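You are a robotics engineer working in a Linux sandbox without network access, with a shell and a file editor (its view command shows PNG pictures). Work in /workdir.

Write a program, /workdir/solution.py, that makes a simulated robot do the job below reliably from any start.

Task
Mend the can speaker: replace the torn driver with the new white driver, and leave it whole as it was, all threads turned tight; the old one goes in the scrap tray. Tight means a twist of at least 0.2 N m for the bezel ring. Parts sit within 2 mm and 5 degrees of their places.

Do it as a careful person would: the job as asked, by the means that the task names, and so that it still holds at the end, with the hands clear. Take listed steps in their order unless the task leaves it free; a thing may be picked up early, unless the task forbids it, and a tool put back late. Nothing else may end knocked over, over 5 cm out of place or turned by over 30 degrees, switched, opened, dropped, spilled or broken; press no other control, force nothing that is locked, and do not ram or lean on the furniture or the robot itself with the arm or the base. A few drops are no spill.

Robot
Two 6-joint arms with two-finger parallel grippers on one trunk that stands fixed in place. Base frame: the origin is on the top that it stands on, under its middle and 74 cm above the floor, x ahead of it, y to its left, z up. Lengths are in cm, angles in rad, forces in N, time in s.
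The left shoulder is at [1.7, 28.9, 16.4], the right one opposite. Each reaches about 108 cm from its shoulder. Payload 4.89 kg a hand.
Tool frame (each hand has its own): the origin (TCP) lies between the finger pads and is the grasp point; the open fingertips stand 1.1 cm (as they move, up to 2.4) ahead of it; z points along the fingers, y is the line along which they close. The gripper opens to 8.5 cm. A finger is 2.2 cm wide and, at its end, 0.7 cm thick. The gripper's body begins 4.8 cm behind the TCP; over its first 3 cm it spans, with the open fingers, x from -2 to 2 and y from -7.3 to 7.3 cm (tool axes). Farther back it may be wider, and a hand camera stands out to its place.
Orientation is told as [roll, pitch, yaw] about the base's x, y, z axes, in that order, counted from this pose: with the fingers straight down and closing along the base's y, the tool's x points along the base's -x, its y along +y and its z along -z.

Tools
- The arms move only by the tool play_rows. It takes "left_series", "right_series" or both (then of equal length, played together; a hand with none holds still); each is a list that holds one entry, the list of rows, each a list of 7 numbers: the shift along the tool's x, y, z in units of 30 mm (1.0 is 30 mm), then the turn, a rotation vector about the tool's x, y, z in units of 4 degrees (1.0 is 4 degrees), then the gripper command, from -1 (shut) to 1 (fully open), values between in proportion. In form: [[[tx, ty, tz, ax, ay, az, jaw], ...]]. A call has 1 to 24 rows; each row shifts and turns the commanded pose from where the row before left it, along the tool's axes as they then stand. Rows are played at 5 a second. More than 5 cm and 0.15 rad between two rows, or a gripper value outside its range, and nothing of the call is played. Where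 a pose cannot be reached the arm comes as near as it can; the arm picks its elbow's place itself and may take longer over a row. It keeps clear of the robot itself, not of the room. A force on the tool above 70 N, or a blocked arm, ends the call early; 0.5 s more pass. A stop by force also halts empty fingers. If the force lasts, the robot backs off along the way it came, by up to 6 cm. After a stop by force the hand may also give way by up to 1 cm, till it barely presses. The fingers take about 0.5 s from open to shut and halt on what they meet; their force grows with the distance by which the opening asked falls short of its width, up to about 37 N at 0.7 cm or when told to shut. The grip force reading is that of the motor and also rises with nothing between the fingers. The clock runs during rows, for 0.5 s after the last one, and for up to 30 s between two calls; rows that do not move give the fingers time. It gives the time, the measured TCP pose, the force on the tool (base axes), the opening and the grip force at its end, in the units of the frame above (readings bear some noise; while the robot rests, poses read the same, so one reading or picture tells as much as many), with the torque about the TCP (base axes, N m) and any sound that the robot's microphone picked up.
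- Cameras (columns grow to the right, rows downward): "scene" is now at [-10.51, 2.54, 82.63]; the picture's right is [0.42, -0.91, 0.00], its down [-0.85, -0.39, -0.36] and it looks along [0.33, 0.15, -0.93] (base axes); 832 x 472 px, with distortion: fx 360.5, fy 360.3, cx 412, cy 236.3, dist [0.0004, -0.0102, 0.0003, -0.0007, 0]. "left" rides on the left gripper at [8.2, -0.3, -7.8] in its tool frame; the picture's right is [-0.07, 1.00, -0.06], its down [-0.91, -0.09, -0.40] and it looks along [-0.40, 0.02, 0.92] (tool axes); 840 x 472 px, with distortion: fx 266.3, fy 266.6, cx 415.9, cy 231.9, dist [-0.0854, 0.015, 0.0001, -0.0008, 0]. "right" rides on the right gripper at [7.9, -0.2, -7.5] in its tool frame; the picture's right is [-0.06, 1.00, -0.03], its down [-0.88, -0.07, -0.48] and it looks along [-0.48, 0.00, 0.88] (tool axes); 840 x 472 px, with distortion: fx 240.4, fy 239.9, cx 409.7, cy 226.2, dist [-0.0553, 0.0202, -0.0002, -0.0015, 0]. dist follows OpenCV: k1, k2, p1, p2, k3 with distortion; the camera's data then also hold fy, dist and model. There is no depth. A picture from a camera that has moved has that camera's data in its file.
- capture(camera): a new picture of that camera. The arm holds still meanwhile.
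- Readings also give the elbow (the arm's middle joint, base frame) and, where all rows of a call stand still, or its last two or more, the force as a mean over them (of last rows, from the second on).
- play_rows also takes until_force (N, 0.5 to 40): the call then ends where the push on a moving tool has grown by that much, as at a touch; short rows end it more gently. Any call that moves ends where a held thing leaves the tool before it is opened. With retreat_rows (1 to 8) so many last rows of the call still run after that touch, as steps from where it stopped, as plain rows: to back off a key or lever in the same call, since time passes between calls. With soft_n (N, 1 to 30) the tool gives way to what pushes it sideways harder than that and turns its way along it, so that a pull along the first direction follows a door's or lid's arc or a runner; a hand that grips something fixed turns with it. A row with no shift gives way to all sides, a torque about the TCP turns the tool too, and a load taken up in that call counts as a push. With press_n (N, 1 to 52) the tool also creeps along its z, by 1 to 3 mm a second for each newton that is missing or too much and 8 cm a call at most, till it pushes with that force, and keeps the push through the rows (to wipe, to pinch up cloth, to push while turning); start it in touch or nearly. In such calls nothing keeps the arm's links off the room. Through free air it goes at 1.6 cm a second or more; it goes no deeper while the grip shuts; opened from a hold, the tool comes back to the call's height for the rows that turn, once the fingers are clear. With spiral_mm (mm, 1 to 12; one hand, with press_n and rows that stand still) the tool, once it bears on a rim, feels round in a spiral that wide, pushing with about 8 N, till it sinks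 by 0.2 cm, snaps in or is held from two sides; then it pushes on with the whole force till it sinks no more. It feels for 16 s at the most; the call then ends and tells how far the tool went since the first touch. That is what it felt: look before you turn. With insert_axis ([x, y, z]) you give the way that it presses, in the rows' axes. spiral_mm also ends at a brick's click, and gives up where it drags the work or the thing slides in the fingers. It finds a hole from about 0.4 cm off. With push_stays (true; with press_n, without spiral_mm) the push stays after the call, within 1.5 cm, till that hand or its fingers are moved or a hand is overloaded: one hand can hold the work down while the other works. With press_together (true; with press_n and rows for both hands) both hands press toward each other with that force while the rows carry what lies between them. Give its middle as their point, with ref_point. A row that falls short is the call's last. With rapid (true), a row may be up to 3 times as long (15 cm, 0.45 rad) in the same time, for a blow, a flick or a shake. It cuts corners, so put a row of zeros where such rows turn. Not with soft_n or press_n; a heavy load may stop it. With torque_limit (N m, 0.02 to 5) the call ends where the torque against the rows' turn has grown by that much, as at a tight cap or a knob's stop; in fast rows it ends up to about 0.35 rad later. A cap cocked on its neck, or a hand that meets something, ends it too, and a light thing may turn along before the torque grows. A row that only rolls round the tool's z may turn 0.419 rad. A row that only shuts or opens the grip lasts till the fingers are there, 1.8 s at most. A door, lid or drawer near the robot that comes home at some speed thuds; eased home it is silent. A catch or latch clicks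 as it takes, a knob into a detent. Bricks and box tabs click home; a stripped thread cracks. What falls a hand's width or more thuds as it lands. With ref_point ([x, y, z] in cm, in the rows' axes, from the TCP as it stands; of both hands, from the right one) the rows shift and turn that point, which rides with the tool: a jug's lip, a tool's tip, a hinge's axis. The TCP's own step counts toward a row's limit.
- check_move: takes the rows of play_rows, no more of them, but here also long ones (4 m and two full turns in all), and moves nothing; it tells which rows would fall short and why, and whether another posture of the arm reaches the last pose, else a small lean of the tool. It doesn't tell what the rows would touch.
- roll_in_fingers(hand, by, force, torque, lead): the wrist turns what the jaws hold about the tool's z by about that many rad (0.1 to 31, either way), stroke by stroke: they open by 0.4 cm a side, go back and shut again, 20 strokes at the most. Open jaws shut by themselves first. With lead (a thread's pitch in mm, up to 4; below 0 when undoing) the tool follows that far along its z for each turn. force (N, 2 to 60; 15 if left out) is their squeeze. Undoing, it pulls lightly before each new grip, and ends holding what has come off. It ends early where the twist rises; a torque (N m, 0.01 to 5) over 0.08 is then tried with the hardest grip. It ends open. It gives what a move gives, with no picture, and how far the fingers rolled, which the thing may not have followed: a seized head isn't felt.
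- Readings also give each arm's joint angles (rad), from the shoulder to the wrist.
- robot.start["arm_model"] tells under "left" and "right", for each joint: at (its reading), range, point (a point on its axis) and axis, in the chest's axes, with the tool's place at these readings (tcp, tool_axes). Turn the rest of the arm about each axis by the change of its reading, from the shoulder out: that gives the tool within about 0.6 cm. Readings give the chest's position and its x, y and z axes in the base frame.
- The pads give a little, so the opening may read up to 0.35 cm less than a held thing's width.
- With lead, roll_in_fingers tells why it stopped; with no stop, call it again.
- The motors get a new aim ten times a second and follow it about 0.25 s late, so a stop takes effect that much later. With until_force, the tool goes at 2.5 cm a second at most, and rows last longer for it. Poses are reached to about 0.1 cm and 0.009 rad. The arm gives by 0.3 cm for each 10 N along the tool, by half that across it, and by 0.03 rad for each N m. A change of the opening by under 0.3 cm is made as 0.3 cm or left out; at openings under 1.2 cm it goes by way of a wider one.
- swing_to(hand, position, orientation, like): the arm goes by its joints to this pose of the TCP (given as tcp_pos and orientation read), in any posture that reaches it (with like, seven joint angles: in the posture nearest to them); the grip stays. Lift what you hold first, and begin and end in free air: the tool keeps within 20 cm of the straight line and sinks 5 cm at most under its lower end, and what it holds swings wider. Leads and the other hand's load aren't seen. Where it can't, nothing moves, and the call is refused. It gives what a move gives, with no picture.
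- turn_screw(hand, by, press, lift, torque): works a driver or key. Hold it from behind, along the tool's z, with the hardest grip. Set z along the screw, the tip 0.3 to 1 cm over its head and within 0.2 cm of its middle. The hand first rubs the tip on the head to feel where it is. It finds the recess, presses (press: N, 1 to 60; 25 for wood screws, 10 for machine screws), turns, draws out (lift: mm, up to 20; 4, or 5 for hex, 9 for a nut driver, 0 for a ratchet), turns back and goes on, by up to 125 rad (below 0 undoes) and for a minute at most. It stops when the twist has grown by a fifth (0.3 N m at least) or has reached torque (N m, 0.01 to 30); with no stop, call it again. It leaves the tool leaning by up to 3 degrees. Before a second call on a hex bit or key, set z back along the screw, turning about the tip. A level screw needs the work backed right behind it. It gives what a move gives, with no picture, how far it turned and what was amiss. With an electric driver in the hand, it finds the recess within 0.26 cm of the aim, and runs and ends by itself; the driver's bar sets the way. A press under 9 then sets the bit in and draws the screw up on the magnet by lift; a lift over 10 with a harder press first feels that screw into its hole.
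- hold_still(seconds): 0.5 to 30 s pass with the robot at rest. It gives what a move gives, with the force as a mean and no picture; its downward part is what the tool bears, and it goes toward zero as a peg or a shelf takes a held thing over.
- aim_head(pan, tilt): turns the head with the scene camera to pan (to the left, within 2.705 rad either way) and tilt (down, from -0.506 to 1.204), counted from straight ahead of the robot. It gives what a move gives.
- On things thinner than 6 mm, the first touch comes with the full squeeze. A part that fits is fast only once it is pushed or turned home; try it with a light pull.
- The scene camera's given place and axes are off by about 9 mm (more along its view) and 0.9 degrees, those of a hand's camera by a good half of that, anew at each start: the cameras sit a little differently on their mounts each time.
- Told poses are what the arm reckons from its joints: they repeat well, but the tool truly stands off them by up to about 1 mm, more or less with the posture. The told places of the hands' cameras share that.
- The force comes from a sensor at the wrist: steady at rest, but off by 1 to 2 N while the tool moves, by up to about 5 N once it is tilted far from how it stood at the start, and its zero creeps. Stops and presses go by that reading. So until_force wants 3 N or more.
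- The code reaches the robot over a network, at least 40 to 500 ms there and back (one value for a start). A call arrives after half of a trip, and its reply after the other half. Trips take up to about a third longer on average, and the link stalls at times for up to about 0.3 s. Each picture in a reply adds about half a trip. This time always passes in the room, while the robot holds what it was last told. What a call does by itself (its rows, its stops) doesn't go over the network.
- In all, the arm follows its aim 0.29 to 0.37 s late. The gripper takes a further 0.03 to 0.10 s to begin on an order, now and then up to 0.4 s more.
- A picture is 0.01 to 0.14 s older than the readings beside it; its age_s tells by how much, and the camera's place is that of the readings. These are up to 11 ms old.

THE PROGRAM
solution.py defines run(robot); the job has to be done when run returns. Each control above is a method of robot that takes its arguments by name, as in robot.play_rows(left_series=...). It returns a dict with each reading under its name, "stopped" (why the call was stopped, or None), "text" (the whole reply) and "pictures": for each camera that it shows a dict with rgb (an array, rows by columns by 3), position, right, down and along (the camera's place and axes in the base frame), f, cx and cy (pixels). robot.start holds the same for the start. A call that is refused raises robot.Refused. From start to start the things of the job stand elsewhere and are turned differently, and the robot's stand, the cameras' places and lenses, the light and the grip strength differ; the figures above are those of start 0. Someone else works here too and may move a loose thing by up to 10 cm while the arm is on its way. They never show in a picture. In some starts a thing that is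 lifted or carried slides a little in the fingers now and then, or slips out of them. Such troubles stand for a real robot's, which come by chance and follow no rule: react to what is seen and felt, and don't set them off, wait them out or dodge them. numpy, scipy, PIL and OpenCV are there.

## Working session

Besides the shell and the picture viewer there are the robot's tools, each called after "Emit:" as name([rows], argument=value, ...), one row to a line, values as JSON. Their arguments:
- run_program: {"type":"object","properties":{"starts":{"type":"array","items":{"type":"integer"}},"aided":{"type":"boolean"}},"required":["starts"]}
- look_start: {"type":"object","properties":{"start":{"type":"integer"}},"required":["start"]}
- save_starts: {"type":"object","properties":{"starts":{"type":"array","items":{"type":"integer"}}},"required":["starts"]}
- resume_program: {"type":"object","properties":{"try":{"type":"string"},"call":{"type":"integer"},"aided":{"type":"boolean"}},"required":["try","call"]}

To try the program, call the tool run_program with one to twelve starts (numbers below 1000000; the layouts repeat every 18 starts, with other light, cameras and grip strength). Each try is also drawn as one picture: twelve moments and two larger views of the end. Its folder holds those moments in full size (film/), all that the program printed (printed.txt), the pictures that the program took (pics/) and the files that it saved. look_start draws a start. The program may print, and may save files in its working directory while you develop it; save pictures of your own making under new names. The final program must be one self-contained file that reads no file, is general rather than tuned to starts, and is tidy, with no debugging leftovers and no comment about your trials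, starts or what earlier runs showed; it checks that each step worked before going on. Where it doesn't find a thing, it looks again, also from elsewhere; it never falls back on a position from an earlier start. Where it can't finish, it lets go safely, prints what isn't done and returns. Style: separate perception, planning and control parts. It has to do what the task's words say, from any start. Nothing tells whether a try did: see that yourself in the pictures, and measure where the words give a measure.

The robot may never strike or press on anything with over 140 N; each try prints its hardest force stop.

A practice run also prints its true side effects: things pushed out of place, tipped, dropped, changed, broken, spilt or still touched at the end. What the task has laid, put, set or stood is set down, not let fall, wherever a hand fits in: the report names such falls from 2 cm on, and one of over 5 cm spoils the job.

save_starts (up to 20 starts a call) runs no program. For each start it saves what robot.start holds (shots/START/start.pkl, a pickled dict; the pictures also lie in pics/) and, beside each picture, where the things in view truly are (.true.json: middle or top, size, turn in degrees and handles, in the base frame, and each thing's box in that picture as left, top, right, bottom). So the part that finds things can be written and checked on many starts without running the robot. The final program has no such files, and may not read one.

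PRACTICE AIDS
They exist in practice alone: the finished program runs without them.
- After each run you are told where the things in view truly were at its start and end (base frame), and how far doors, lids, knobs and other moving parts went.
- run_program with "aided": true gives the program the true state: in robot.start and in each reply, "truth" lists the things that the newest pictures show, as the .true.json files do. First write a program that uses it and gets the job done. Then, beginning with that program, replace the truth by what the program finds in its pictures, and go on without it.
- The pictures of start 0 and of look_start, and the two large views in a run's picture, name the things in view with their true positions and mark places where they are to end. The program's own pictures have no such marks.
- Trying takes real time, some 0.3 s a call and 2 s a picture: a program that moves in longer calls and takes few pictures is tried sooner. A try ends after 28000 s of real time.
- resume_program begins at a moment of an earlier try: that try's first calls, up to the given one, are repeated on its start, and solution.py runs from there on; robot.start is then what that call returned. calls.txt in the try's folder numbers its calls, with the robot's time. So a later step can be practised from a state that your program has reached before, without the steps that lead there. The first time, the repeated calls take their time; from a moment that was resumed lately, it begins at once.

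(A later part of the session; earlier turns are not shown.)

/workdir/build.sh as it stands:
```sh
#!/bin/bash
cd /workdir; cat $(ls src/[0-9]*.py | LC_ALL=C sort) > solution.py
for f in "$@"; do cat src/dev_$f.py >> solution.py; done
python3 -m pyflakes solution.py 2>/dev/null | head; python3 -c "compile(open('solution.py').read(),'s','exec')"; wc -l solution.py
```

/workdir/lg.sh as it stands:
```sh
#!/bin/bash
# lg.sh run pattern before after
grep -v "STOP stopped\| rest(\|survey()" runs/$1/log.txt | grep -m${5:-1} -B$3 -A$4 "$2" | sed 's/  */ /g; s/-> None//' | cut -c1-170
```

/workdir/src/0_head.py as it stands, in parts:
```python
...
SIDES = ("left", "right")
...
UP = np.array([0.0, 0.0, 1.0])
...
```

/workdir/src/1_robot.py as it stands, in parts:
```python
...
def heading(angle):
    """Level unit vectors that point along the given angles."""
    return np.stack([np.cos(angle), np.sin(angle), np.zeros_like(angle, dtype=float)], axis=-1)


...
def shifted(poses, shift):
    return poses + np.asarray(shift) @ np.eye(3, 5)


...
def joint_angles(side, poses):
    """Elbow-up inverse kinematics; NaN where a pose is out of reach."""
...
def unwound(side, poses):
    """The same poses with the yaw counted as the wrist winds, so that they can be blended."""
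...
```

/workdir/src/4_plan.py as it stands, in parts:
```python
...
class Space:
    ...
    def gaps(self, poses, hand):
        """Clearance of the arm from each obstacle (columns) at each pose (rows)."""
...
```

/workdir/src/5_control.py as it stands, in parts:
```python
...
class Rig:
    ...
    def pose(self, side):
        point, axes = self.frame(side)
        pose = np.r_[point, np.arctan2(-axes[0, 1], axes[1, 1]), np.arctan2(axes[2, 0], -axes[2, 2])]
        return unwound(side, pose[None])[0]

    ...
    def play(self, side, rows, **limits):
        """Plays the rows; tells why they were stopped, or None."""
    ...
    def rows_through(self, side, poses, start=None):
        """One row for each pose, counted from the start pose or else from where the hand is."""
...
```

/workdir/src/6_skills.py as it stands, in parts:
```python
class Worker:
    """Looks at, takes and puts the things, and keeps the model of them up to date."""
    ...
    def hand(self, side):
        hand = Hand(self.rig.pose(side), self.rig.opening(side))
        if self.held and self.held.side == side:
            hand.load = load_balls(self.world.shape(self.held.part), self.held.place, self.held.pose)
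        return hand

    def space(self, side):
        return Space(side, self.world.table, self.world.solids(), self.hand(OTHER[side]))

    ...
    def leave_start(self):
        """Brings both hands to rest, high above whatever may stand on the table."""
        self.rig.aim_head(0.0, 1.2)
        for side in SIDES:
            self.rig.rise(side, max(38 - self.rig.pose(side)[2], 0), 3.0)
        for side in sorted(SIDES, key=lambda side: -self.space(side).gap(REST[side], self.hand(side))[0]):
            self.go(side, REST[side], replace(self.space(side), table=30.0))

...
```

Emit:
run_program(starts=[100,101,102,103,104,105,106,107], aided=true)

```text
start 100: the program ran to its end; ended at 3788 s after 2583 calls; force stops 1, the hardest at 74 N; side effects: none; picture: runs/018_start100/film.png
truly, at the start (base frame, cm): can speaker middle [19.1, 3.4, 2.4], turned 121.0 degrees; white driver middle [17.8, -11.3, 0.8], turned 12.0 degrees; domed grille middle [19.1, 3.4, 6.4], turned 121.0 degrees; bezel ring middle [19.1, 3.4, 5.8], turned 121.0 degrees; scrap top [9.0, 17.3, -0.1], turned 116.0 degrees
truly, at the end (base frame, cm): can speaker middle [23.2, 3.7, 2.4], turned 150.0 degrees; domed grille middle [23.2, 3.7, 6.4], turned 133.0 degrees; bezel ring middle [23.2, 3.7, 5.8], turned 115.0 degrees; torn driver middle [10.0, 15.2, 1.2], turned 121.0 degrees; scrap top [9.0, 17.4, -0.1], turned 116.0 degrees; spares board middle [11.3, -23.1, 0.0], turned 69.0 degrees; scrap tray middle [9.0, 17.4, 0.5], turned 116.0 degrees
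Trouble: the bezel ring does not get tight
Trouble: the bezel ring does not get tight
Trouble: the left hand did not get hold of the bezel ring
Trouble: the left hand did not get where it was sent (stopped in row 3 (left hand): the held thing left the tool; the commanded pose is now the measured one)
Trouble: the left hand did not get hold of the bezel ring
Trouble: the bezel ring does not get tight
Trouble: the right hand did not get hold of the bezel ring
Trouble: the right hand did not get hold of the bezel ring
Trouble: the right hand did not get hold of the bezel ring
Trouble: the right hand did not get hold of the bezel ring
Not done: the speaker is not closed tight

start 101: the program ran to its end; ended at 270 s after 143 calls; force stops 0; side effects: none; picture: runs/018_start101/film.png
truly, at the start (base frame, cm): can speaker middle [17.0, -12.8, 2.9], turned -110.0 degrees; white driver middle [13.1, -0.7, 1.1], turned 0.0 degrees; domed grille middle [17.0, -12.8, 7.4], turned -110.0 degrees; bezel ring middle [17.0, -12.8, 6.9], turned 44.0 degrees; scrap top [10.1, -28.1, 0.1], turned -90.0 degrees; leaflet middle [39.0, -12.1, 12.7], turned -99.0 degrees
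truly, at the end (base frame, cm): can speaker middle [17.0, -12.8, 2.9], turned -110.0 degrees; white driver middle [13.1, -0.7, 1.1], turned 0.0 degrees; domed grille middle [17.0, -12.8, 7.4], turned -110.0 degrees; bezel ring middle [17.0, -12.8, 6.9], turned 44.0 degrees; scrap top [10.1, -28.1, 0.1], turned -90.0 degrees; leaflet middle [39.0, -12.1, 12.7], turned -99.0 degrees; spares board middle [18.0, 19.8, 0.1], turned -81.0 degrees; scrap tray middle [10.1, -28.1, 0.6], turned -90.0 degrees
Trouble: the right hand did not get where it was sent (None)
Trouble: the right hand did not get where it was sent (None)
Trouble: the right hand did not get where it was sent (None)
Trouble: the right hand did not get where it was sent (None)
Trouble: the right hand did not get where it was sent (None)
Trouble: the right hand did not get where it was sent (None)
Trouble: the right hand did not get where it was sent (None)
Trouble: the right hand did not get where it was sent (None)
Trouble: the right hand did not get where it was sent (None)
Trouble: the right hand did not get where it was sent (None)
Not done: the torn driver is not in the tray; the white driver is not in the can; the speaker is not closed tight

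start 102: the program ran to its end; ended at 136 s after 82 calls; force stops 0; side effects: none; picture: runs/018_start102/film.png
truly, at the start (base frame, cm): can speaker middle [13.9, 3.3, 2.1], turned -15.0 degrees; white driver middle [13.9, 15.5, 1.5], turned 144.0 degrees; domed grille middle [13.9, 3.3, 6.1], turned -15.0 degrees; bezel ring middle [13.9, 3.3, 5.5], turned -15.0 degrees; scrap top [9.4, -17.8, -0.3], turned -97.0 degrees; leaflet middle [33.5, -1.3, 11.6], turned -89.0 degrees
truly, at the end (base frame, cm): can speaker middle [12.2, 4.3, 2.1], turned 0.0 degrees; white driver middle [13.9, 15.5, 1.5], turned 144.0 degrees; domed grille middle [12.2, 4.3, 6.1], turned 2.0 degrees; bezel ring middle [12.2, 4.3, 5.5], turned 0.0 degrees; scrap top [9.4, -17.8, -0.3], turned -97.0 degrees; leaflet middle [33.5, -1.3, 11.6], turned -89.0 degrees; scrap tray middle [9.4, -17.8, 0.2], turned -97.0 degrees; spares board middle [5.7, 20.5, -0.3], turned -87.0 degrees
Trouble: the can found no firm stand
Trouble: the can found no firm stand
Trouble: the left hand did not get where it was sent (stopped in row 1 (left hand): the force on the tool changed by as much as was asked; the commanded pose now lies on the row's line, as far along as the tool got)
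Trouble: the left hand did not get where it was sent (stopped in row 1 (left hand): the force on the tool changed by as much as was asked; the commanded pose now lies on the row's line, as far along as the tool got)
Trouble: the left hand did not get where it was sent (stopped in row 1 (left hand): the force on the tool changed by as much as was asked; the commanded pose now lies on the row's line, as far along as the tool got)
Trouble: the left hand did not get where it was sent (stopped in row 1 (left hand): the force on the tool changed by as much as was asked; the commanded pose now lies on the row's line, as far along as the tool got)
Trouble: the left hand did not get where it was sent (stopped in row 1 (left hand): the force on the tool changed by as much as was asked; the commanded pose now lies on the row's line, as far along as the tool got)
Trouble: the left hand did not get where it was sent (stopped in row 1 (left hand): the force on the tool changed by as much as was asked; the commanded pose now lies on the row's line, as far along as the tool got)
Trouble: the left hand did not get where it was sent (stopped in row 1 (left hand): the force on the tool changed by as much as was asked; the commanded pose now lies on the row's line, as far along as the tool got)
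Trouble: the left hand did not get where it was sent (stopped in row 1 (left hand): the force on the tool changed by as much as was asked; the commanded pose now lies on the row's line, as far along as the tool got)
Not done: the torn driver is not in the tray; the white driver is not in the can; the speaker is not closed tight; the speaker is not back at its place

start 103: the program ran to its end; ended at 441 s after 224 calls; force stops 0; side effects: none; picture: runs/018_start103/film.png
truly, at the start (base frame, cm): can speaker middle [2.9, 11.5, 3.0], turned 112.0 degrees; white driver middle [1.3, -20.4, 2.1], turned 155.0 degrees; domed grille middle [2.9, 11.5, 7.4], turned 112.0 degrees; bezel ring middle [2.9, 11.5, 6.8], turned -125.0 degrees; scrap top [13.5, 28.1, 0.2], turned 93.0 degrees
truly, at the end (base frame, cm): can speaker middle [15.0, 7.9, 3.0], turned 118.0 degrees; white driver middle [1.3, -20.4, 2.1], turned 155.0 degrees; domed grille middle [16.9, 16.0, 0.6], turned 118.0 degrees; bezel ring middle [23.0, 4.1, 1.2], turned -174.0 degrees; torn driver middle [13.5, 28.3, 1.6], turned 124.0 degrees; scrap top [13.5, 28.1, 0.2], turned 93.0 degrees; full-range driver middle [26.5, -37.8, 1.3], turned 67.0 degrees; spares board middle [10.0, -17.0, 0.3], turned 83.0 degrees; scrap tray middle [13.5, 28.1, 0.8], turned 93.0 degrees
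Trouble: the torn driver found no firm stand
Trouble: the torn driver found no firm stand
Trouble: the torn driver found no firm stand
Trouble: the torn driver found no firm stand
Trouble: the torn driver found no firm stand
Trouble: the torn driver found no firm stand
Trouble: the torn driver found no firm stand
Trouble: the torn driver found no firm stand
Trouble: the torn driver found no firm stand
Trouble: the torn driver found no firm stand
Not done: the torn driver is not in the tray; the white driver is not in the can; the speaker is not closed tight; the speaker is not back at its place

start 104: the program ran to its end; ended at 420 s after 310 calls; force stops 0; side effects: none; picture: runs/018_start104/film.png
truly, at the start (base frame, cm): can speaker middle [10.4, 1.4, 3.0], turned 98.0 degrees; white driver middle [4.7, -25.7, 2.1], turned -9.0 degrees; domed grille middle [10.4, 1.4, 7.4], turned 98.0 degrees; bezel ring middle [10.4, 1.4, 6.8], turned 98.0 degrees; scrap top [6.6, 15.4, 0.2], turned 101.0 degrees; full-range driver middle [30.1, -49.2, 1.3], turned 57.0 degrees
truly, at the end (base frame, cm): can speaker middle [10.4, 1.4, 3.0], turned 98.0 degrees; white driver middle [4.7, -25.7, 2.1], turned -9.0 degrees; domed grille middle [10.4, 1.4, 7.4], turned 98.0 degrees; bezel ring middle [10.4, 1.4, 6.8], turned 98.0 degrees; scrap top [6.6, 15.4, 0.2], turned 101.0 degrees; spares board middle [12.0, -25.6, 0.3], turned 98.0 degrees; scrap tray middle [6.6, 15.4, 0.8], turned 101.0 degrees
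Trouble: the pictures of the speaker do not agree
Trouble: the pictures of the speaker do not agree
Trouble: the pictures of the speaker do not agree
Trouble: the pictures of the speaker do not agree
Trouble: the pictures of the speaker do not agree
Trouble: the pictures of the speaker do not agree
Trouble: the pictures of the speaker do not agree
Trouble: the pictures of the speaker do not agree
Trouble: the pictures of the speaker do not agree
Trouble: the pictures of the speaker do not agree
Not done: the torn driver is not in the tray; the white driver is not in the can; the speaker is not closed tight

start 105: the program ran to its end; ended at 116 s after 75 calls; force stops 0; side effects: none; picture: runs/018_start105/film.png
truly, at the start (base frame, cm): can speaker middle [8.6, -12.6, 2.1], turned -146.0 degrees; white driver middle [15.1, -0.5, 0.5], turned 114.0 degrees; domed grille middle [8.6, -12.6, 6.0], turned -146.0 degrees; bezel ring middle [8.6, -12.6, 5.5], turned 23.0 degrees; scrap top [14.3, -27.6, -0.4], turned -51.0 degrees; leaflet middle [36.4, -3.8, 11.8], turned -96.0 degrees; scrap tray middle [14.3, -27.6, 0.2], turned -51.0 degrees
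truly, at the end (base frame, cm): can speaker middle [8.6, -12.6, 2.1], turned -146.0 degrees; white driver middle [15.1, -0.5, 0.5], turned 114.0 degrees; domed grille middle [8.6, -12.6, 6.0], turned -146.0 degrees; bezel ring middle [8.6, -12.6, 5.5], turned 23.0 degrees; scrap top [14.3, -27.6, -0.4], turned -51.0 degrees; scrap tray middle [14.3, -27.6, 0.2], turned -51.0 degrees; leaflet middle [36.4, -3.8, 11.8], turned -96.0 degrees; spares board middle [9.8, 21.8, -0.3], turned -69.0 degrees
Trouble: the right hand did not get where it was sent (None)
Trouble: the right hand did not get where it was sent (None)
Trouble: the right hand did not get where it was sent (None)
Trouble: a move was refused (row 1 steps farther than a row can; nothing moved)
Trouble: a move was refused (row 1 steps farther than a row can; nothing moved)
Trouble: a move was refused (row 1 steps farther than a row can; nothing moved)
Trouble: a move was refused (row 1 steps farther than a row can; nothing moved)
Trouble: a move was refused (row 1 steps farther than a row can; nothing moved)
Trouble: a move was refused (row 1 steps farther than a row can; nothing moved)
Trouble: a move was refused (row 1 steps farther than a row can; nothing moved)
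Not done: the torn driver is not in the tray; the white driver is not in the can; the speaker is not closed tight

start 106: the program ran to its end; ended at 5827 s after 3510 calls; force stops 0; side effects: none; picture: runs/018_start106/film.png
truly, at the start (base frame, cm): can speaker middle [13.9, -3.5, 2.9], turned 48.0 degrees; white driver middle [2.3, -15.1, 1.1], turned 127.0 degrees; domed grille middle [13.9, -3.5, 7.3], turned 48.0 degrees; bezel ring middle [13.9, -3.5, 6.6], turned 48.0 degrees; scrap top [15.3, 17.8, 0.1], turned 90.0 degrees
truly, at the end (base frame, cm): can speaker middle [21.5, -9.9, 2.9], turned 95.0 degrees; domed grille middle [21.5, -9.8, 7.3], turned 94.0 degrees; bezel ring middle [21.5, -9.9, 6.6], turned -155.0 degrees; torn driver middle [15.3, 17.8, 1.5], turned 48.0 degrees; scrap top [15.3, 17.8, 0.1], turned 90.0 degrees; scrap tray middle [15.3, 17.8, 0.7], turned 90.0 degrees; spares board middle [12.4, -22.6, 0.2], turned 83.0 degrees
Trouble: the bezel ring is not where it was
Trouble: the bezel ring does not get tight
Trouble: the bezel ring does not get tight
Trouble: the bezel ring does not get tight
Trouble: the bezel ring does not get tight
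Trouble: the bezel ring does not get tight
Trouble: the bezel ring does not get tight
Trouble: the bezel ring does not get tight
Trouble: the bezel ring does not get tight
Trouble: the bezel ring does not get tight
Not done: the speaker is not closed tight; the speaker is not back at its place

start 107: the program ran to its end; ended at 3477 s after 2298 calls; force stops 0; side effects: none; picture: runs/018_start107/film.png
truly, at the start (base frame, cm): can speaker middle [24.0, 5.0, 2.3], turned -117.0 degrees; white driver middle [27.3, 11.0, 0.7], turned 72.0 degrees; domed grille middle [24.0, 5.0, 6.6], turned -117.0 degrees; bezel ring middle [24.0, 5.0, 6.0], turned -44.0 degrees; scrap top [15.8, -9.4, -0.3], turned -89.0 degrees; leaflet middle [44.9, 3.9, 11.9], turned -106.0 degrees
truly, at the end (base frame, cm): can speaker middle [26.9, 7.3, 2.3], turned -127.0 degrees; domed grille middle [26.8, 7.2, 6.6], turned -129.0 degrees; bezel ring middle [26.9, 7.3, 6.0], turned -45.0 degrees; torn driver middle [15.9, -9.4, 1.1], turned -118.0 degrees; scrap top [15.8, -9.4, -0.3], turned -89.0 degrees; leaflet middle [44.9, 3.9, 11.9], turned -106.0 degrees; scrap tray middle [15.8, -9.4, 0.3], turned -89.0 degrees; spares board middle [21.3, 30.0, -0.3], turned -81.0 degrees
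Trouble: the bezel ring does not get tight
Trouble: the left hand did not get hold of the bezel ring
Trouble: the bezel ring does not get tight
Trouble: the bezel ring does not get tight
Trouble: the bezel ring does not get tight
Trouble: the turning hand met something
Trouble: the bezel ring does not get tight
Trouble: the can is not where it was
Trouble: the can is not where it was
Trouble: the can is not where it was
Not done: the speaker is not closed tight
```

```bash
cd /workdir; ./lg.sh 018_start106 "firm_up" 5 34 | grep -v shut_on | cut -c1-150; echo; ./lg.sh 018_start107 "firm_up" 3 14 | grep -v shut_on| cut -c1-150
```

```text
 622.8 #319 stroke(0.17 -1.40 0.14 0.09 0.20) -> [1.57 False] F[-0.5 -0.7 1.8] M[-0.01 0.08 0.07] u[ 1.1 -0.9 0.5] 0.04 | F[ 0.1 -3.4 1.7] M[ 0.15 -0.
 635.1 #323 stroke(0.17 -1.40 0.09 0.09 0.20) -> [1.57 False] F[ 2.6 0.6 -2.5] M[-0.02 0.05 0.04] u[0.2 0.1 0.1] -0.03 | F[-2. -4. 3.8] M[ 0.2 -0.08 -
 647.0 #327 stroke(0.17 -1.40 0.04 0.09 0.20) -> [1.31 True] F[0.4 0. 0.3] M[ 0.04 -0.01 -0.17] u[ 0.9 -0.6 0.7] 0.02 | F[ 0.3 -2.9 0.7] M[ 0.18 0.07 
 647.0 #327 firm_up(0.04)
 654.9 #331 twist() -> -0.25 yaw 7.6 F[-0.1 -0.9 0.3] M[0.03 0.01 0.24] | F[ 0.2 -3.8 1. ] M[ 0.12 -0.01 -0.69]
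 656.4 #332 twist() -> -0.25 yaw 5.5 F[-0.2 -0.7 0.1] M[0.03 0.03 0.24] | F[ 0.4 -3.7 1.1] M[ 0.1 -0.01 -0.71]
 657.9 #333 twist() -> -0.30 yaw 2.8 F[ 0. -1.5 1. ] M[0.06 0.11 0.29] | F[ 0.4 -3.5 1.2] M[ 0.09 -0.02 -0.75]
 659.5 #334 twist() -> -0.37 yaw 0.5 F[-0.5 -1.9 0.5] M[0.1 0.01 0.36] | F[ 0.4 -3.7 1.1] M[ 0.12 -0.01 -0.84]
 661.0 #335 twist() -> -0.39 yaw -2.0 F[-0.2 -0.7 0.5] M[0.05 0.1 0.38] | F[ 0.6 -3.9 1. ] M[ 0.14 0.01 -0.88]
 662.5 #336 twist() -> -0.37 yaw -4.4 F[0.5 2. 1.2] M[0.1 0.13 0.36] | F[ 0.7 -4.2 1.2] M[ 0.2 0. -0.84]
 664.1 #337 twist() -> -0.39 yaw -6.8 F[0.1 2.4 1.3] M[0.06 0.08 0.38] | F[ 0.5 -5.1 1.2] M[ 0.21 -0.03 -0.86]
 665.6 #338 twist() -> -0.75 yaw -8.5 F[0.7 1. 0.5] M[0.04 0.07 0.74] | F[-0.5 -5.6 0.9] M[ 0.14 0.02 -1.16]
 667.2 #339 twist() -> -0.51 yaw -11.7 F[-2.1 2. 1.2] M[0.23 0.13 0.5 ] | F[ 2.1 -4.5 0.7] M[ 0.12 0.12 -0.97]
 668.7 #340 twist() -> -0.71 yaw -13.8 F[-3.2 1.8 1.3] M[0.06 0.08 0.7 ] | F[ 3.3 -5.3 0.6] M[ 0.15 0.13 -1.16]
 670.2 #341 twist() -> -0.93 yaw -16.1 F[-2.2 2.1 1.7] M[0.12 0.07 0.92] | F[ 2.1 -4.2 0.6] M[ 0.14 -0.03 -1.35]
 671.8 #342 twist() -> -1.12 yaw -18.2 F[-1.1 2.1 0.4] M[0.25 0.01 1.11] | F[ 0.8 -3.7 0.6] M[ 0.12 -0.08 -1.5 ]
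 671.8 #342 -> False 
 678.0 #346 stroke(0.17 -1.40 0.00 0.09 0.20) -> [0.03 True] F[ 3.2 -0.5 2.8] M[ 0.1 0.16 -0.35] u[ 0.5 -0.9 0.6] 0.01 | F[-0.9 -2.1 1.2] M[ 0.29 -0.0
 678.0 #346 firm_up(0.00)
 679.6 #347 twist() -> -0.27 yaw 7.4 F[ 1.1 -1.2 0. ] M[ 0.21 -0.11 0.28] | F[-0.5 -2.7 0.7] M[-0.02 0.16 -0.73]
 681.1 #348 twist() -> -0.26 yaw 5.4 F[ 1.7 -0.6 -0.2] M[0.15 0.07 0.27] | F[-0.4 -4. 2. ] M[ 0.12 0.06 -0.7 ]
 682.7 #349 twist() -> -1.10 yaw 3.7 F[0. 1.9 1.5] M[ 0.19 -0.05 1.11] | F[-1.4 -5.5 0.2] M[ 0.24 0. -1.52]
 684.2 #350 twist() -> -1.27 yaw 1.8 F[2.1 1.9 1.5] M[0.16 0.05 1.28] | F[-1.2 -4.6 0.3] M[ 0.24 -0.12 -1.67]
 685.8 #351 twist() -> -1.32 yaw -0.8 F[2.3 1.8 0.9] M[0.13 0.03 1.33] | F[-0.9 -4.5 0. ] M[ 0.3 -0.13 -1.72]
 687.3 #352 twist() -> -1.12 yaw -3.8 F[3.1 1.7 0.3] M[0.2 0.04 1.13] | F[-1. -5.2 0.9] M[ 0.23 -0.17 -1.42]
 688.8 #353 twist() -> -1.01 yaw -6.3 F[0.4 2.6 1. ] M[0.12 0.12 1.02] | F[-0.9 -5.8 1.4] M[ 0.17 -0.06 -1.45]
 690.4 #354 twist() -> -0.89 yaw -9.3 F[-1.3 4.4 1.2] M[0.26 0.08 0.9 ] | F[ 0.2 -6.2 1.6] M[ 0.22 0.03 -1.22]
 691.9 #355 twist() -> -0.82 yaw -11.7 F[-2.2 3.7 1.3] M[0.24 0.13 0.83] | F[ 0.9 -6.5 1.7] M[ 0.19 0.08 -1.17]
 693.5 #356 twist() -> -0.57 yaw -14.5 F[-3.1 4.3 2.5] M[0.2 0.1 0.58] | F[ 1.1 -7.3 2.1] M[ 0.24 0.07 -0.96]
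 695.0 #357 twist() -> -0.67 yaw -17.1 F[-3.8 7.5 2.4] M[0.36 0.26 0.68] | F[ 2. -9.1 1.9] M[ 0.37 0.09 -0.99]
 696.5 #358 twist() -> -1.01 yaw -18.7 F[-1.6 5.9 1.9] M[0.39 0.13 1.02] | F[ 2.8 -8.7 1.5] M[ 0.31 0.03 -1.3 ]
 696.5 #358 -> False 
 703.7 #362 stroke(0.17 -1.40 0.00 0.09 0.20) -> [0.06 True] F[-0.7 -0.6 0.5] M[ 0.08 0.19 -0.17] u[ 0.2 -0.3 0.5] 0.01 | F[ 1.2 -3.9 0. ] M[ 0.21 -0.
 703.7 #362 firm_up(0.00)
 705.2 #363 twist() -> -0.36 yaw 5.3 F[-3. -0.6 1. ] M[0.13 0. 0.37] | F[ 2.8 -2.3 0. ] M[ 0.14 0.25 -0.71]

 558.4 #312 stroke(-0.70 -2.27 0.00 0.09 0.20) -> [1.57 False] F[-0.6 -0.6 -1. ] M[-0.02 -0.07 0.18] u[0.1 1.2 1. ] -0.03 | F[0.1 2.2 3.2] M[-0.33 0.1
 565.8 #316 stroke(-0.70 -2.27 0.00 0.09 0.20) -> [0.13 True] F[0.1 1.8 0.6] M[-0.37 0.04 -0.31] u[-0.4 1.4 0.8] -0.02 | F[-0.5 0.6 0.7] M[ 0.05 -0.01
 565.8 #316 firm_up(0.00)
 567.2 #317 twist() -> -0.22 yaw -49.0 F[ 1.6 -1.2 0.9] M[-0.17 -0.04 0.2 ] | F[-3.1 3.2 3.1] M[-0.35 -0.09 -0.34]
 568.5 #318 twist() -> -0.07 yaw -51.6 F[0.5 4.2 4.9] M[-0.17 0.12 0.05] | F[-3. -0.8 0.6] M[ 0.04 -0.06 -0.19]
 569.9 #319 twist() -> -0.35 yaw -53.7 F[ 2.6 -0.4 0.7] M[-0.02 -0.15 0.33] | F[-3. 2. 1.5] M[-0.44 0.07 -0.42]
 571.2 #320 twist() -> -0.27 yaw -56.1 F[2.2 2.2 0.7] M[-0.3 -0.03 0.25] | F[-3.1 0.3 1.2] M[-0.01 -0.12 -0.28]
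 572.7 #321 twist() -> -0.31 yaw -58.8 F[ 2.2 -1.2 0.5] M[-0.12 -0.1 0.29] | F[-3.5 3.1 1.2] M[-0.33 -0.03 -0.39]
 574.1 #322 twist() -> -0.80 yaw -60.5 F[2.8 2.1 0.4] M[-0.13 -0.09 0.78] | F[-4.2 -0.7 0.4] M[-0.09 -0.13 -0.93]
 575.5 #323 twist() -> -0.73 yaw -63.2 F[2.1 4.2 1.4] M[-0.08 -0.06 0.71] | F[-3.6 -2.8 0.9] M[-0.05 -0.13 -0.82]
 576.8 #324 twist() -> -0.60 yaw -65.8 F[1.9 4.1 0.9] M[-0.13 -0.13 0.58] | F[-3.2 -3.9 0.5] M[-0.09 -0.07 -0.7 ]
 578.2 #325 twist() -> -0.49 yaw -68.3 F[1.5 6.1 1.4] M[-0.1 -0.06 0.47] | F[-4. -3.4 0.7] M[-0.03 -0.07 -0.6 ]
 579.5 #326 twist() -> -0.48 yaw -71.0 F[2.7 5.6 1.4] M[-0.03 -0.22 0.46] | F[-3.1 -6.1 2.3] M[-0.26 0.01 -0.56]
 580.9 #327 twist() -> -0.80 yaw -72.8 F[ 2.4 4.1 -0.1] M[-0.04 -0.18 0.78] | F[-3.8 -2.7 0.8] M[-0.12 -0.02 -0.88]
 582.3 #328 twist() -> -0.93 yaw -75.0 F[2.7 5.2 1.2] M[-0.09 -0.11 0.91] | F[-3.6 -3.5 0.7] M[-0.16 -0.11 -0.99]
 582.3 #328 -> False 
```

```bash
cd /workdir && for s in 101 105 102 103; do echo == $s; ./lg.sh 018_start$s FAIL 6 0 2; done; ./lg.sh 018_start104 FAIL 28 0 | grep -v " go("
```

```text
== 101
 66.0 #45 Vise(right t63 y-180 -225..-135)
 66.0 #45 close_in()
 66.0 #45 reach_for(right can -3.14 1.10)
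 81.3 #48 go(right [ 13.85 -12.79 12.99 -3.14 1.1 ])  
 81.3 #49 sight(can)
 81.3 #49 look can pic 27 moved [-0.02 -0.06 0. ] err [-0.01 -0.05 0.06] score 0.92
 82.6 #50 FAIL reach_for(right can -3.14 1.10) the right hand did not get where it was sent (None)
--
 91.5 #55 Vise(right t63 y-180 -225..-135)
 91.5 #55 close_in()
 91.5 #55 reach_for(right can -3.14 1.10)
 101.3 #58 go(right [ 13.84 -12.85 12.99 -3.14 1.1 ])  
 101.3 #59 sight(can)
 101.3 #59 look can pic 30 moved [-0. 0.04 0. ] err [-0.02 -0.02 0.06] score 0.93
 102.6 #60 FAIL reach_for(right can -3.14 1.10) the right hand did not get where it was sent (None)
== 105
 61.9 #46 Vise(right t63 y-165 -205..-125)
 61.9 #46 close_in()
 61.9 #46 reach_for(right can -2.88 1.10)
 79.5 #49 go(right [ 5.45 -13.44 12.39 -2.88 1.1 ])  
 79.5 #50 sight(can)
 79.5 #50 look can pic 27 moved [-0.03 -0.03 0. ] err [ 0.02 -0.01 0.1 ] score 0.96
 82.2 #52 FAIL reach_for(right can -2.88 1.10) the right hand did not get where it was sent (None)
--
 94.3 #58 Vise(right t63 y-165 -205..-125)
 94.3 #58 close_in()
 94.3 #58 reach_for(right can -2.88 1.10)
 106.4 #61 go(right [ 5.42 -13.47 12.39 -2.88 1.1 ])  
 106.4 #62 sight(can)
 106.4 #62 look can pic 30 moved [ 0.01 -0. 0. ] err [ 0.03 -0.01 0.1 ] score 0.96
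 109.0 #64 FAIL reach_for(right can -2.88 1.10) the right hand did not get where it was sent (None)
== 102
 96.4 #53 move(can Carry(left t0 -20>-20 [17. 4. -0.64]))
 96.4 #53 set_down(Carry(left t0 -20>-20 [17. 4. -0.64]))
 96.4 #53 go(right [ 30. -16. 36. 0. 0.5])  
 98.5 #54 go(left [16.97 3.96 5.47 -0.35 0. ])  
 105.3 #60 touch(left 2.60) -> 5.54 F[0. 1. 3.8] M[ 0. -0.01 -0.02]
 105.3 #60 lower([16.97 3.96 4.27 -0.35 0. ] 1.20) -> 1.27 
 105.3 #60 FAIL set_down(Carry(left t0 -20>-20 [17. 4. -0.64])) the can found no firm stand
--
 105.3 #60 move(can Carry(left t0 -20>-15 [13. 4. -0.64]))
 105.3 #60 set_down(Carry(left t0 -20>-15 [13. 4. -0.64]))
 105.3 #60 go(right [ 30. -16. 36. 0. 0.5])  
 106.7 #61 go(left [12.98 3.96 5.47 -0.26 0. ])  
 113.7 #67 touch(left 2.60) -> 5.53 F[ 0.2 -1.5 2.6] M[-0.11 0.09 0.02]
 113.7 #67 lower([12.98 3.96 4.27 -0.26 0. ] 1.20) -> 1.26 
 113.7 #67 FAIL set_down(Carry(left t0 -20>-15 [13. 4. -0.64])) the can found no firm stand
== 103
 310.2 #155 shut_on(right torn driver)  w 4.80 [15.05 7.95 8.42 0. -0. ] [ 0. -1. 0.8]
 312.0 #156 set_down(Carry(right* t0 0>0 [13.35 28.27 0.32]))
 312.0 #156 go(left [ 7. 5. 60. -1.2 0. ])  
 316.1 #157 go(right [13.35 28.31 7.91 0. -0. ])  
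 324.2 #161 touch(right 2.60) -> -inf F[ 0. -0.7 0.5] M[0.09 0. 0. ]
 324.2 #161 lower([13.35 28.31 4.51 0. -0. ] 1.20) -> -inf 
 324.2 #161 FAIL set_down(Carry(right* t0 0>0 [13.35 28.27 0.32])) the torn driver found no firm stand
--
 324.2 #161 move(torn driver Carry(right* t0 0>0 [13.35 28.27 0.32]))
 324.2 #161 set_down(Carry(right* t0 0>0 [13.35 28.27 0.32]))
 324.2 #161 go(left [ 7. 5. 60. -1.2 0. ])  
 325.6 #162 go(right [13.35 28.31 7.91 0. -0. ])  
 334.8 #167 touch(right 2.60) -> -inf F[ 0.1 -0.3 0.1] M[0.04 0.04 0. ]
 334.8 #167 lower([13.35 28.31 4.51 0. -0. ] 1.20) -> -inf 
 334.8 #167 FAIL set_down(Carry(right* t0 0>0 [13.35 28.27 0.32])) the torn driver found no firm stand
 7.9 #8 found scrap tray pic 2 [ 6.82 14.93 0. -1.39 1. ] err [ 0.22 -0.47 0.2 ]
 7.9 #8 found spares board pic 2 [ 12.3 -25.42 0. -1.4 0.94] err [0.3 0.18 0.2 ]
 7.9 #8 found can pic 2 [10.7 1.1 0. 0. 1.03] err [ 0.3 -0.3 0.2]
 7.9 #8 found white driver pic 2 [ 4.7 -26. 0.9 0. 1.03] err [ 0. -0.3 0.2]
 7.9 #8 note_places([. .] [scrap tray spares board can]) -> [] 
 7.9 #10 calibrate()
 18.6 #12 look can pic 6 moved [-0.7 0.36 1.32] err [-0.4 0.06 1.52] score 0.99
 20.7 #14 look can pic 7 moved [-0.65 0.41 2.07] err [-0.35 0.11 2.27] score 0.97
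 23.8 #16 look can pic 8 moved [-0.77 -0. 1.51] err [-0.47 -0.3 1.71] score 0.84
 26.9 #18 look can pic 9 moved [-0.1 0.6 1.28] err [0.2 0.3 1.48] score 0.98
 28.9 #20 look can pic 10 moved [0.59 0.21 1.3 ] err [ 0.89 -0.09 1.5 ] score 0.97
 31.8 #22 look can pic 11 moved [-0.35 -0.74 1.48] err [-0.05 -1.04 1.68] score 0.94
 42.1 #26 look can pic 12 moved [-0.18 -0.48 0.7 ] err [ 0.12 -0.78 0.9 ] score 0.91
 44.0 #28 look can pic 13 moved [ 0.21 -0.37 1.33] err [ 0.51 -0.67 1.53] score 0.90
 45.9 #30 look can pic 14 moved [ 0.22 -0.33 0.5 ] err [ 0.52 -0.63 0.7 ] score 0.76
 49.0 #31 FAIL calibrate() the pictures of the speaker do not agree
```

```bash
cd /workdir && sed -n '49,52p' runs/018_start101/calls.txt | cut -c1-400; sed -n '51,53p' runs/018_start105/calls.txt | cut -c1-400; sed -n '156,163p' runs/018_start103/calls.txt | cut -c1-300; ./lg.sh 018_start103 give_up 0 8; ls runs/018_start103/film; ./lg.sh 018_start100 "FAIL\|force on the tool w\|above" 1 0 12 | cut -c1-130
```

```text
49 81.5 s capture
50 82.6 s play_rows
51 86.6 s play_rows
52 90.3 s play_rows
51 81.0 s play_rows
52 82.2 s play_rows
53 83.2 s play_rows
156 312.0 s play_rows
157 316.1 s play_rows
158 318.0 s play_rows
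159 319.1 s play_rows
160 320.2 s play_rows
161 324.2 s play_rows
162 325.6 s play_rows
163 327.5 s play_rows
 419.7 #215 give_up()
 419.7 #215 note_loss()
 427.3 #217 touch(right 5.12) -> -inf F[-0.1 -0.8 0. ] M[ 0.09 0.02 -0.02]
 427.3 #217 let_go()
 431.3 #220 withdraw()
 431.3 #220 back_off(right)
 436.5 #222 go(right [ 30. -16. 36. 0. 0.5])  
 437.8 #223 back_off(left)
 440.7 #224 go(left [30. 16. 36. 0. 0.5])  
00_0s.png
01_23s.png
02_40s.png
03_61s.png
04_100s.png
05_122s.png
06_156s.png
07_189s.png
08_237s.png
09_298s.png
10_356s.png
11_441s.png
 764.4 #482 -> False 
 764.4 #482 FAIL tighten() the bezel ring does not get tight
--
1285.7 #855 -> False 
1285.7 #855 FAIL tighten() the bezel ring does not get tight
--
1803.6 #1215 firm_up(0.00)
1809.3 #1218 FAIL shut_on(left bezel ring) the left hand did not get hold of the bezel ring
--
1809.3 #1218 back_off(left)
1810.4 #1219 FAIL back_off(left) the left hand did not get where it was sent (stopped in row 3 (left hand): the held thing left th
--
2274.0 #1542 -> False 
2280.1 #1545 FAIL shut_on(left bezel ring) the left hand did not get hold of the bezel ring
--
2806.4 #1918 -> False 
2806.4 #1918 FAIL tighten() the bezel ring does not get tight
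--
3019.8 #2065 -> False 
3030.4 #2068 FAIL shut_on(right bezel ring) the right hand did not get hold of the bezel ring
--
3311.0 #2266 -> False 
3320.9 #2269 FAIL shut_on(right bezel ring) the right hand did not get hold of the bezel ring
--
3534.3 #2418 -> False 
3544.5 #2421 FAIL shut_on(right bezel ring) the right hand did not get hold of the bezel ring
--
3762.5 #2572 -> False 
3772.6 #2575 FAIL shut_on(right bezel ring) the right hand did not get hold of the bezel ring
```

View /workdir/runs/018_start105/film.png

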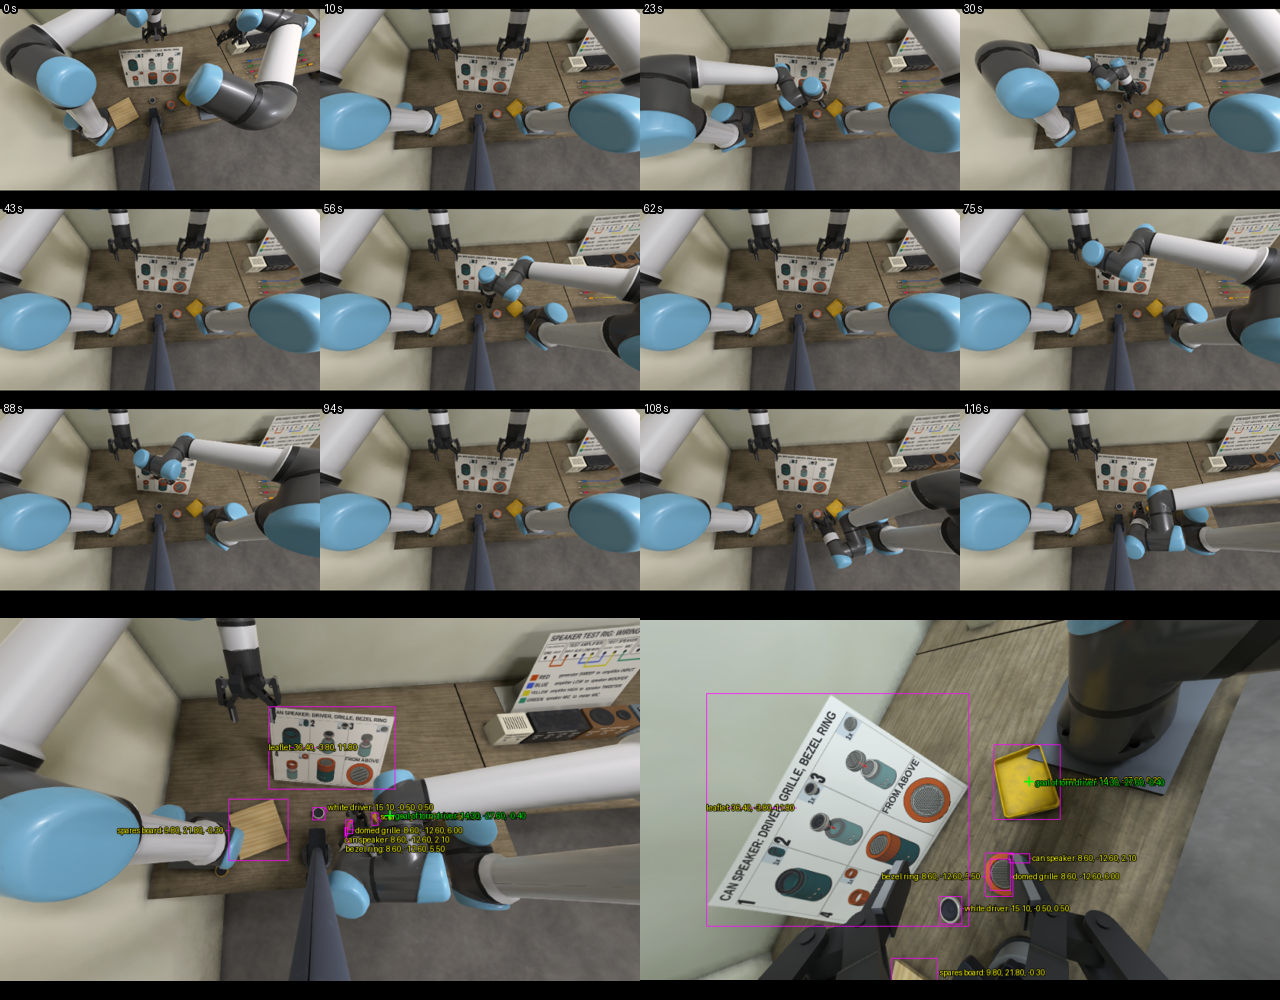

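```bash
cd /workdir && cat > src/dev_probe.py <<'E'
np.set_printoptions(precision=2, suppress=True, linewidth=200)
def run(robot):
    w = Worker(robot); rig = w.rig
    side = min(SIDES, key=lambda s: rig.pose(s)[2])
    p = rig.pose(side)
    if p[4] > .5: goal = shifted(p, -5 * UP - 2.5 * heading(p[3]))
    else: goal = shifted(p, -1.3 * UP); rig.asked_opening[side] = 0
    rows = rig.rows_through(side, np.linspace(p, goal, 9)[1:])
    r = robot.check_move(**{side + '_series': [np.array(rows).tolist()]}); print(list(r), r['text'][:700])
    rig.play(side, rows)
    print([l for l in rig.readings['text'].split('\n') if not l.startswith(('left', 'right', 'chest', 't:', 'head'))])
    print(goal, rig.pose(side), rig.readings[side + '_joint angles'], w.space(side).gaps(rig.pose(side), w.hand(side)))
E
./build.sh probe
```

```text
1588 solution.py
```

Emit:
resume_program(try="runs/018_start101", call=48)

```text
start 101: the program ran to its end; ended at 83 s after 2 calls; force stops 0; side effects: none; picture: runs/019_start101/film.png
truly, at the start (base frame, cm): can speaker middle [17.0, -12.8, 2.9], turned -110.0 degrees; white driver middle [13.1, -0.7, 1.1], turned 0.0 degrees; domed grille middle [17.0, -12.8, 7.4], turned -110.0 degrees; bezel ring middle [17.0, -12.8, 6.9], turned 44.0 degrees; scrap top [10.1, -28.1, 0.1], turned -90.0 degrees; leaflet middle [39.0, -12.1, 12.7], turned -99.0 degrees
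truly, at the end (base frame, cm): can speaker middle [17.0, -12.8, 2.9], turned -110.0 degrees; white driver middle [13.1, -0.7, 1.1], turned 0.0 degrees; domed grille middle [17.0, -12.8, 7.4], turned -110.0 degrees; bezel ring middle [17.0, -12.8, 6.9], turned 44.0 degrees; scrap tray middle [10.1, -28.1, 0.6], turned -90.0 degrees; leaflet middle [39.0, -12.1, 12.7], turned -99.0 degrees; spares board middle [18.0, 19.8, 0.1], turned -81.0 degrees; full-range driver middle [0.7, 28.0, 1.1], turned -45.0 degrees
['stopped', 'text', 'right hand would fall short', 'pictures'] right hand would fall short: row 2, 3, 4, 5, 6, 7, 8 (row 2: the arm would meet the robot's body; short by 0.7 cm and 0.0 rad; another posture of the arm reaches the last pose)
[]
[ 17.34 -12.26   8.14   3.14   1.05] [ 15.05 -12.23  12.74   3.14   1.05] [1.52, 0.03, 0.0, 2.635, 2.744, 2.616, -1.66] [[12.42  7.29  4.89  5.07 28.96  7.18 26.    6.4   3.97]]
```

Emit:
resume_program(try="runs/018_start105", call=49)

```text
start 105: the program ran to its end; ended at 82 s after 2 calls; force stops 0; side effects: none; picture: runs/020_start105/film.png
truly, at the start (base frame, cm): can speaker middle [8.6, -12.6, 2.1], turned -146.0 degrees; white driver middle [15.1, -0.5, 0.5], turned 114.0 degrees; domed grille middle [8.6, -12.6, 6.0], turned -146.0 degrees; bezel ring middle [8.6, -12.6, 5.5], turned 23.0 degrees; scrap top [14.3, -27.6, -0.4], turned -51.0 degrees; leaflet middle [36.4, -3.8, 11.8], turned -96.0 degrees; scrap tray middle [14.3, -27.6, 0.2], turned -51.0 degrees
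truly, at the end (base frame, cm): can speaker middle [8.6, -12.6, 2.1], turned -146.0 degrees; white driver middle [15.1, -0.5, 0.5], turned 114.0 degrees; domed grille middle [8.6, -12.6, 6.0], turned -146.0 degrees; bezel ring middle [8.6, -12.6, 5.5], turned 23.0 degrees; scrap top [14.3, -27.6, -0.4], turned -51.0 degrees; scrap tray middle [14.3, -27.6, 0.2], turned -51.0 degrees; leaflet middle [36.4, -3.8, 11.8], turned -96.0 degrees; spares board middle [9.8, 21.8, -0.3], turned -69.0 degrees
['stopped', 'text', 'right hand would fall short', 'pictures'] right hand would fall short: row 5, 6, 7, 8 (row 5: the arm would meet the robot's body; short by 0.4 cm and 0.0 rad; no clear posture reaches the last pose from here; it does with the tool turned by [0.122, 0.035, 0.227] rad about the base axes)
[]
[  7.83 -12.9    7.48   3.41   1.1 ] [  6.77 -13.15   9.7    3.41   1.1 ] [1.829, 0.159, 0.0, 2.702, 2.869, 2.667, -1.583] [[ 8.33  3.23  4.47  5.06 28.47  2.28 27.48  6.43  2.43]]
```

Emit:
resume_program(try="runs/018_start103", call=160)

```text
start 103: the program ran to its end; ended at 323 s after 2 calls; force stops 0; side effects: cs torn is still touched; picture: runs/021_start103/film.png
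truly, at the start (base frame, cm): can speaker middle [2.9, 11.5, 3.0], turned 112.0 degrees; white driver middle [1.3, -20.4, 2.1], turned 155.0 degrees; domed grille middle [2.9, 11.5, 7.4], turned 112.0 degrees; bezel ring middle [2.9, 11.5, 6.8], turned -125.0 degrees; scrap top [13.5, 28.1, 0.2], turned 93.0 degrees
truly, at the end (base frame, cm): can speaker middle [15.0, 7.9, 3.0], turned 118.0 degrees; domed grille middle [16.9, 16.0, 0.6], turned 118.0 degrees; bezel ring middle [23.0, 4.1, 1.2], turned -174.0 degrees; torn driver middle [13.3, 28.3, 2.2], turned 123.0 degrees; scrap top [13.5, 28.1, 0.2], turned 93.0 degrees; scrap tray middle [13.5, 28.1, 0.8], turned 93.0 degrees; leaflet middle [-15.7, 8.7, 12.2], turned 93.0 degrees
['stopped', 'text', 'every row is in reach', 'pictures'] every row is in reach
[]
[13.37 28.29  4.41  0.   -0.  ] [13.36 28.29  5.04  0.   -0.  ] [1.276, 0.661, 0.0, 1.466, 2.128, 1.573, 1.274] [[20.55 19.9  18.29  4.78 20.27  8.45  2.79  2.9  11.96]]
```

```bash
cd /workdir && python3 -c "
import cv2
a=cv2.imread('runs/021_start103/film.png'); print(a.shape); cv2.imwrite('tmp/a.png',a[-390:])"
```

```text
(1000, 1280, 3)
```

View /workdir/tmp/a.png

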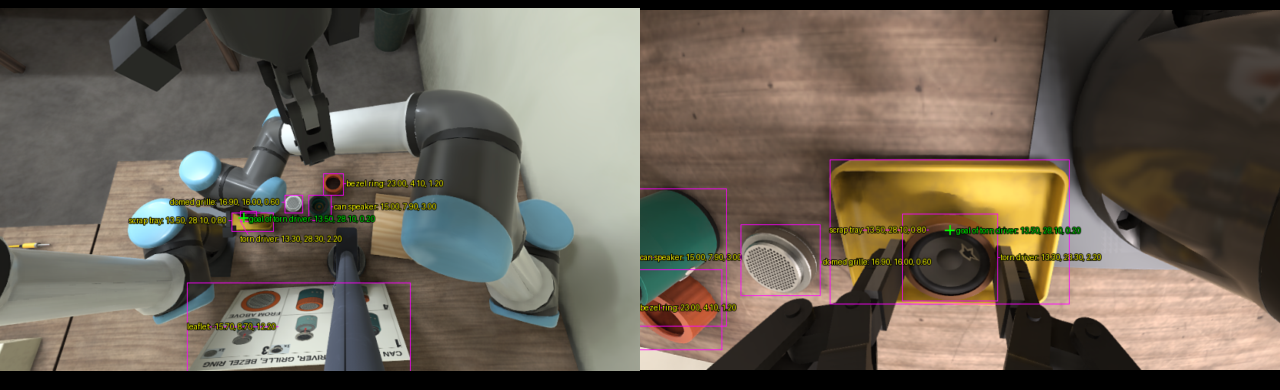

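```bash
cd /workdir && cat > src/dev_probe.py <<'E'
import pickle, re
def run(robot):
    w = Worker(robot); rig = w.rig; w.leave_start(); rnd = np.random.default_rng(1); out = []
    def first_bad(side, poses):
        try: r = robot.check_move(**{side + '_series': [np.array(rig.rows_through(side, poses)).tolist()]})
        except robot.Refused as e: return None, str(e)
        m = re.search(r'row (\d+)', r['text'])
        return (int(m.group(1)) - 1 if m else None), r['text']
    while len(out) < 420:
        side = SIDES[len(out) % 2]; p = rig.pose(side)
        g = rnd.uniform([-2, -38, 3, -3.1, -.45], [32, 38, 22, 3.1, 1.2]); g = unwound(side, g[None])[0]
        P = np.linspace(p, g, 25); G = w.space(side).gaps(P, w.hand(side))
        if not np.isfinite(G).all() or np.abs(np.diff(joint_angles(side, P), axis=0)).max() > .5: continue
        if G[:, [0, 1, 2, 3, 6, 8]].min() > 3: continue
        i, text = first_bad(side, P[1:]); edge = None
        if i is not None:
            Q = np.linspace(P[max(i - 1, 0)], P[i + 1], 17); lead = np.linspace(p, Q[0], 9)[1:]
            j, t2 = first_bad(side, np.vstack([lead, Q[1:]]))
            if j is not None and j >= 8: edge, text = Q[j - 8], t2
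            else: edge = P[i]
        out.append((side, P[:i] if i is not None else P, edge, text))
    pickle.dump(out, open('oracle.pkl', 'wb'))
E
./build.sh probe
```

```text
1598 solution.py
```

Emit:
run_program(starts=[0], aided=true)

```text
start 0: the program ran to its end; ended at 70 s after 724 calls; force stops 0; side effects: none; picture: runs/022_start0/film.png
truly, at the start (base frame, cm): can speaker middle [12.6, -0.5, 2.9], turned 111.0 degrees; white driver middle [3.9, -26.5, 2.2], turned 177.0 degrees; domed grille middle [12.7, -0.5, 6.9], turned 111.0 degrees; bezel ring middle [12.6, -0.5, 6.3], turned 111.0 degrees; scrap top [4.7, 19.8, 0.4], turned 97.0 degrees; full-range driver middle [27.1, -42.6, 1.3], turned 61.0 degrees
truly, at the end (base frame, cm): can speaker middle [12.6, -0.5, 2.9], turned 111.0 degrees; white driver middle [3.9, -26.5, 2.2], turned 177.0 degrees; domed grille middle [12.7, -0.5, 6.9], turned 111.0 degrees; bezel ring middle [12.6, -0.5, 6.3], turned 111.0 degrees; scrap top [4.7, 19.8, 0.4], turned 97.0 degrees; spares board middle [11.7, -22.9, 0.4], turned 78.0 degrees; full-range driver middle [27.1, -42.6, 1.3], turned 61.0 degrees; scrap tray middle [4.7, 19.8, 0.9], turned 97.0 degrees
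```

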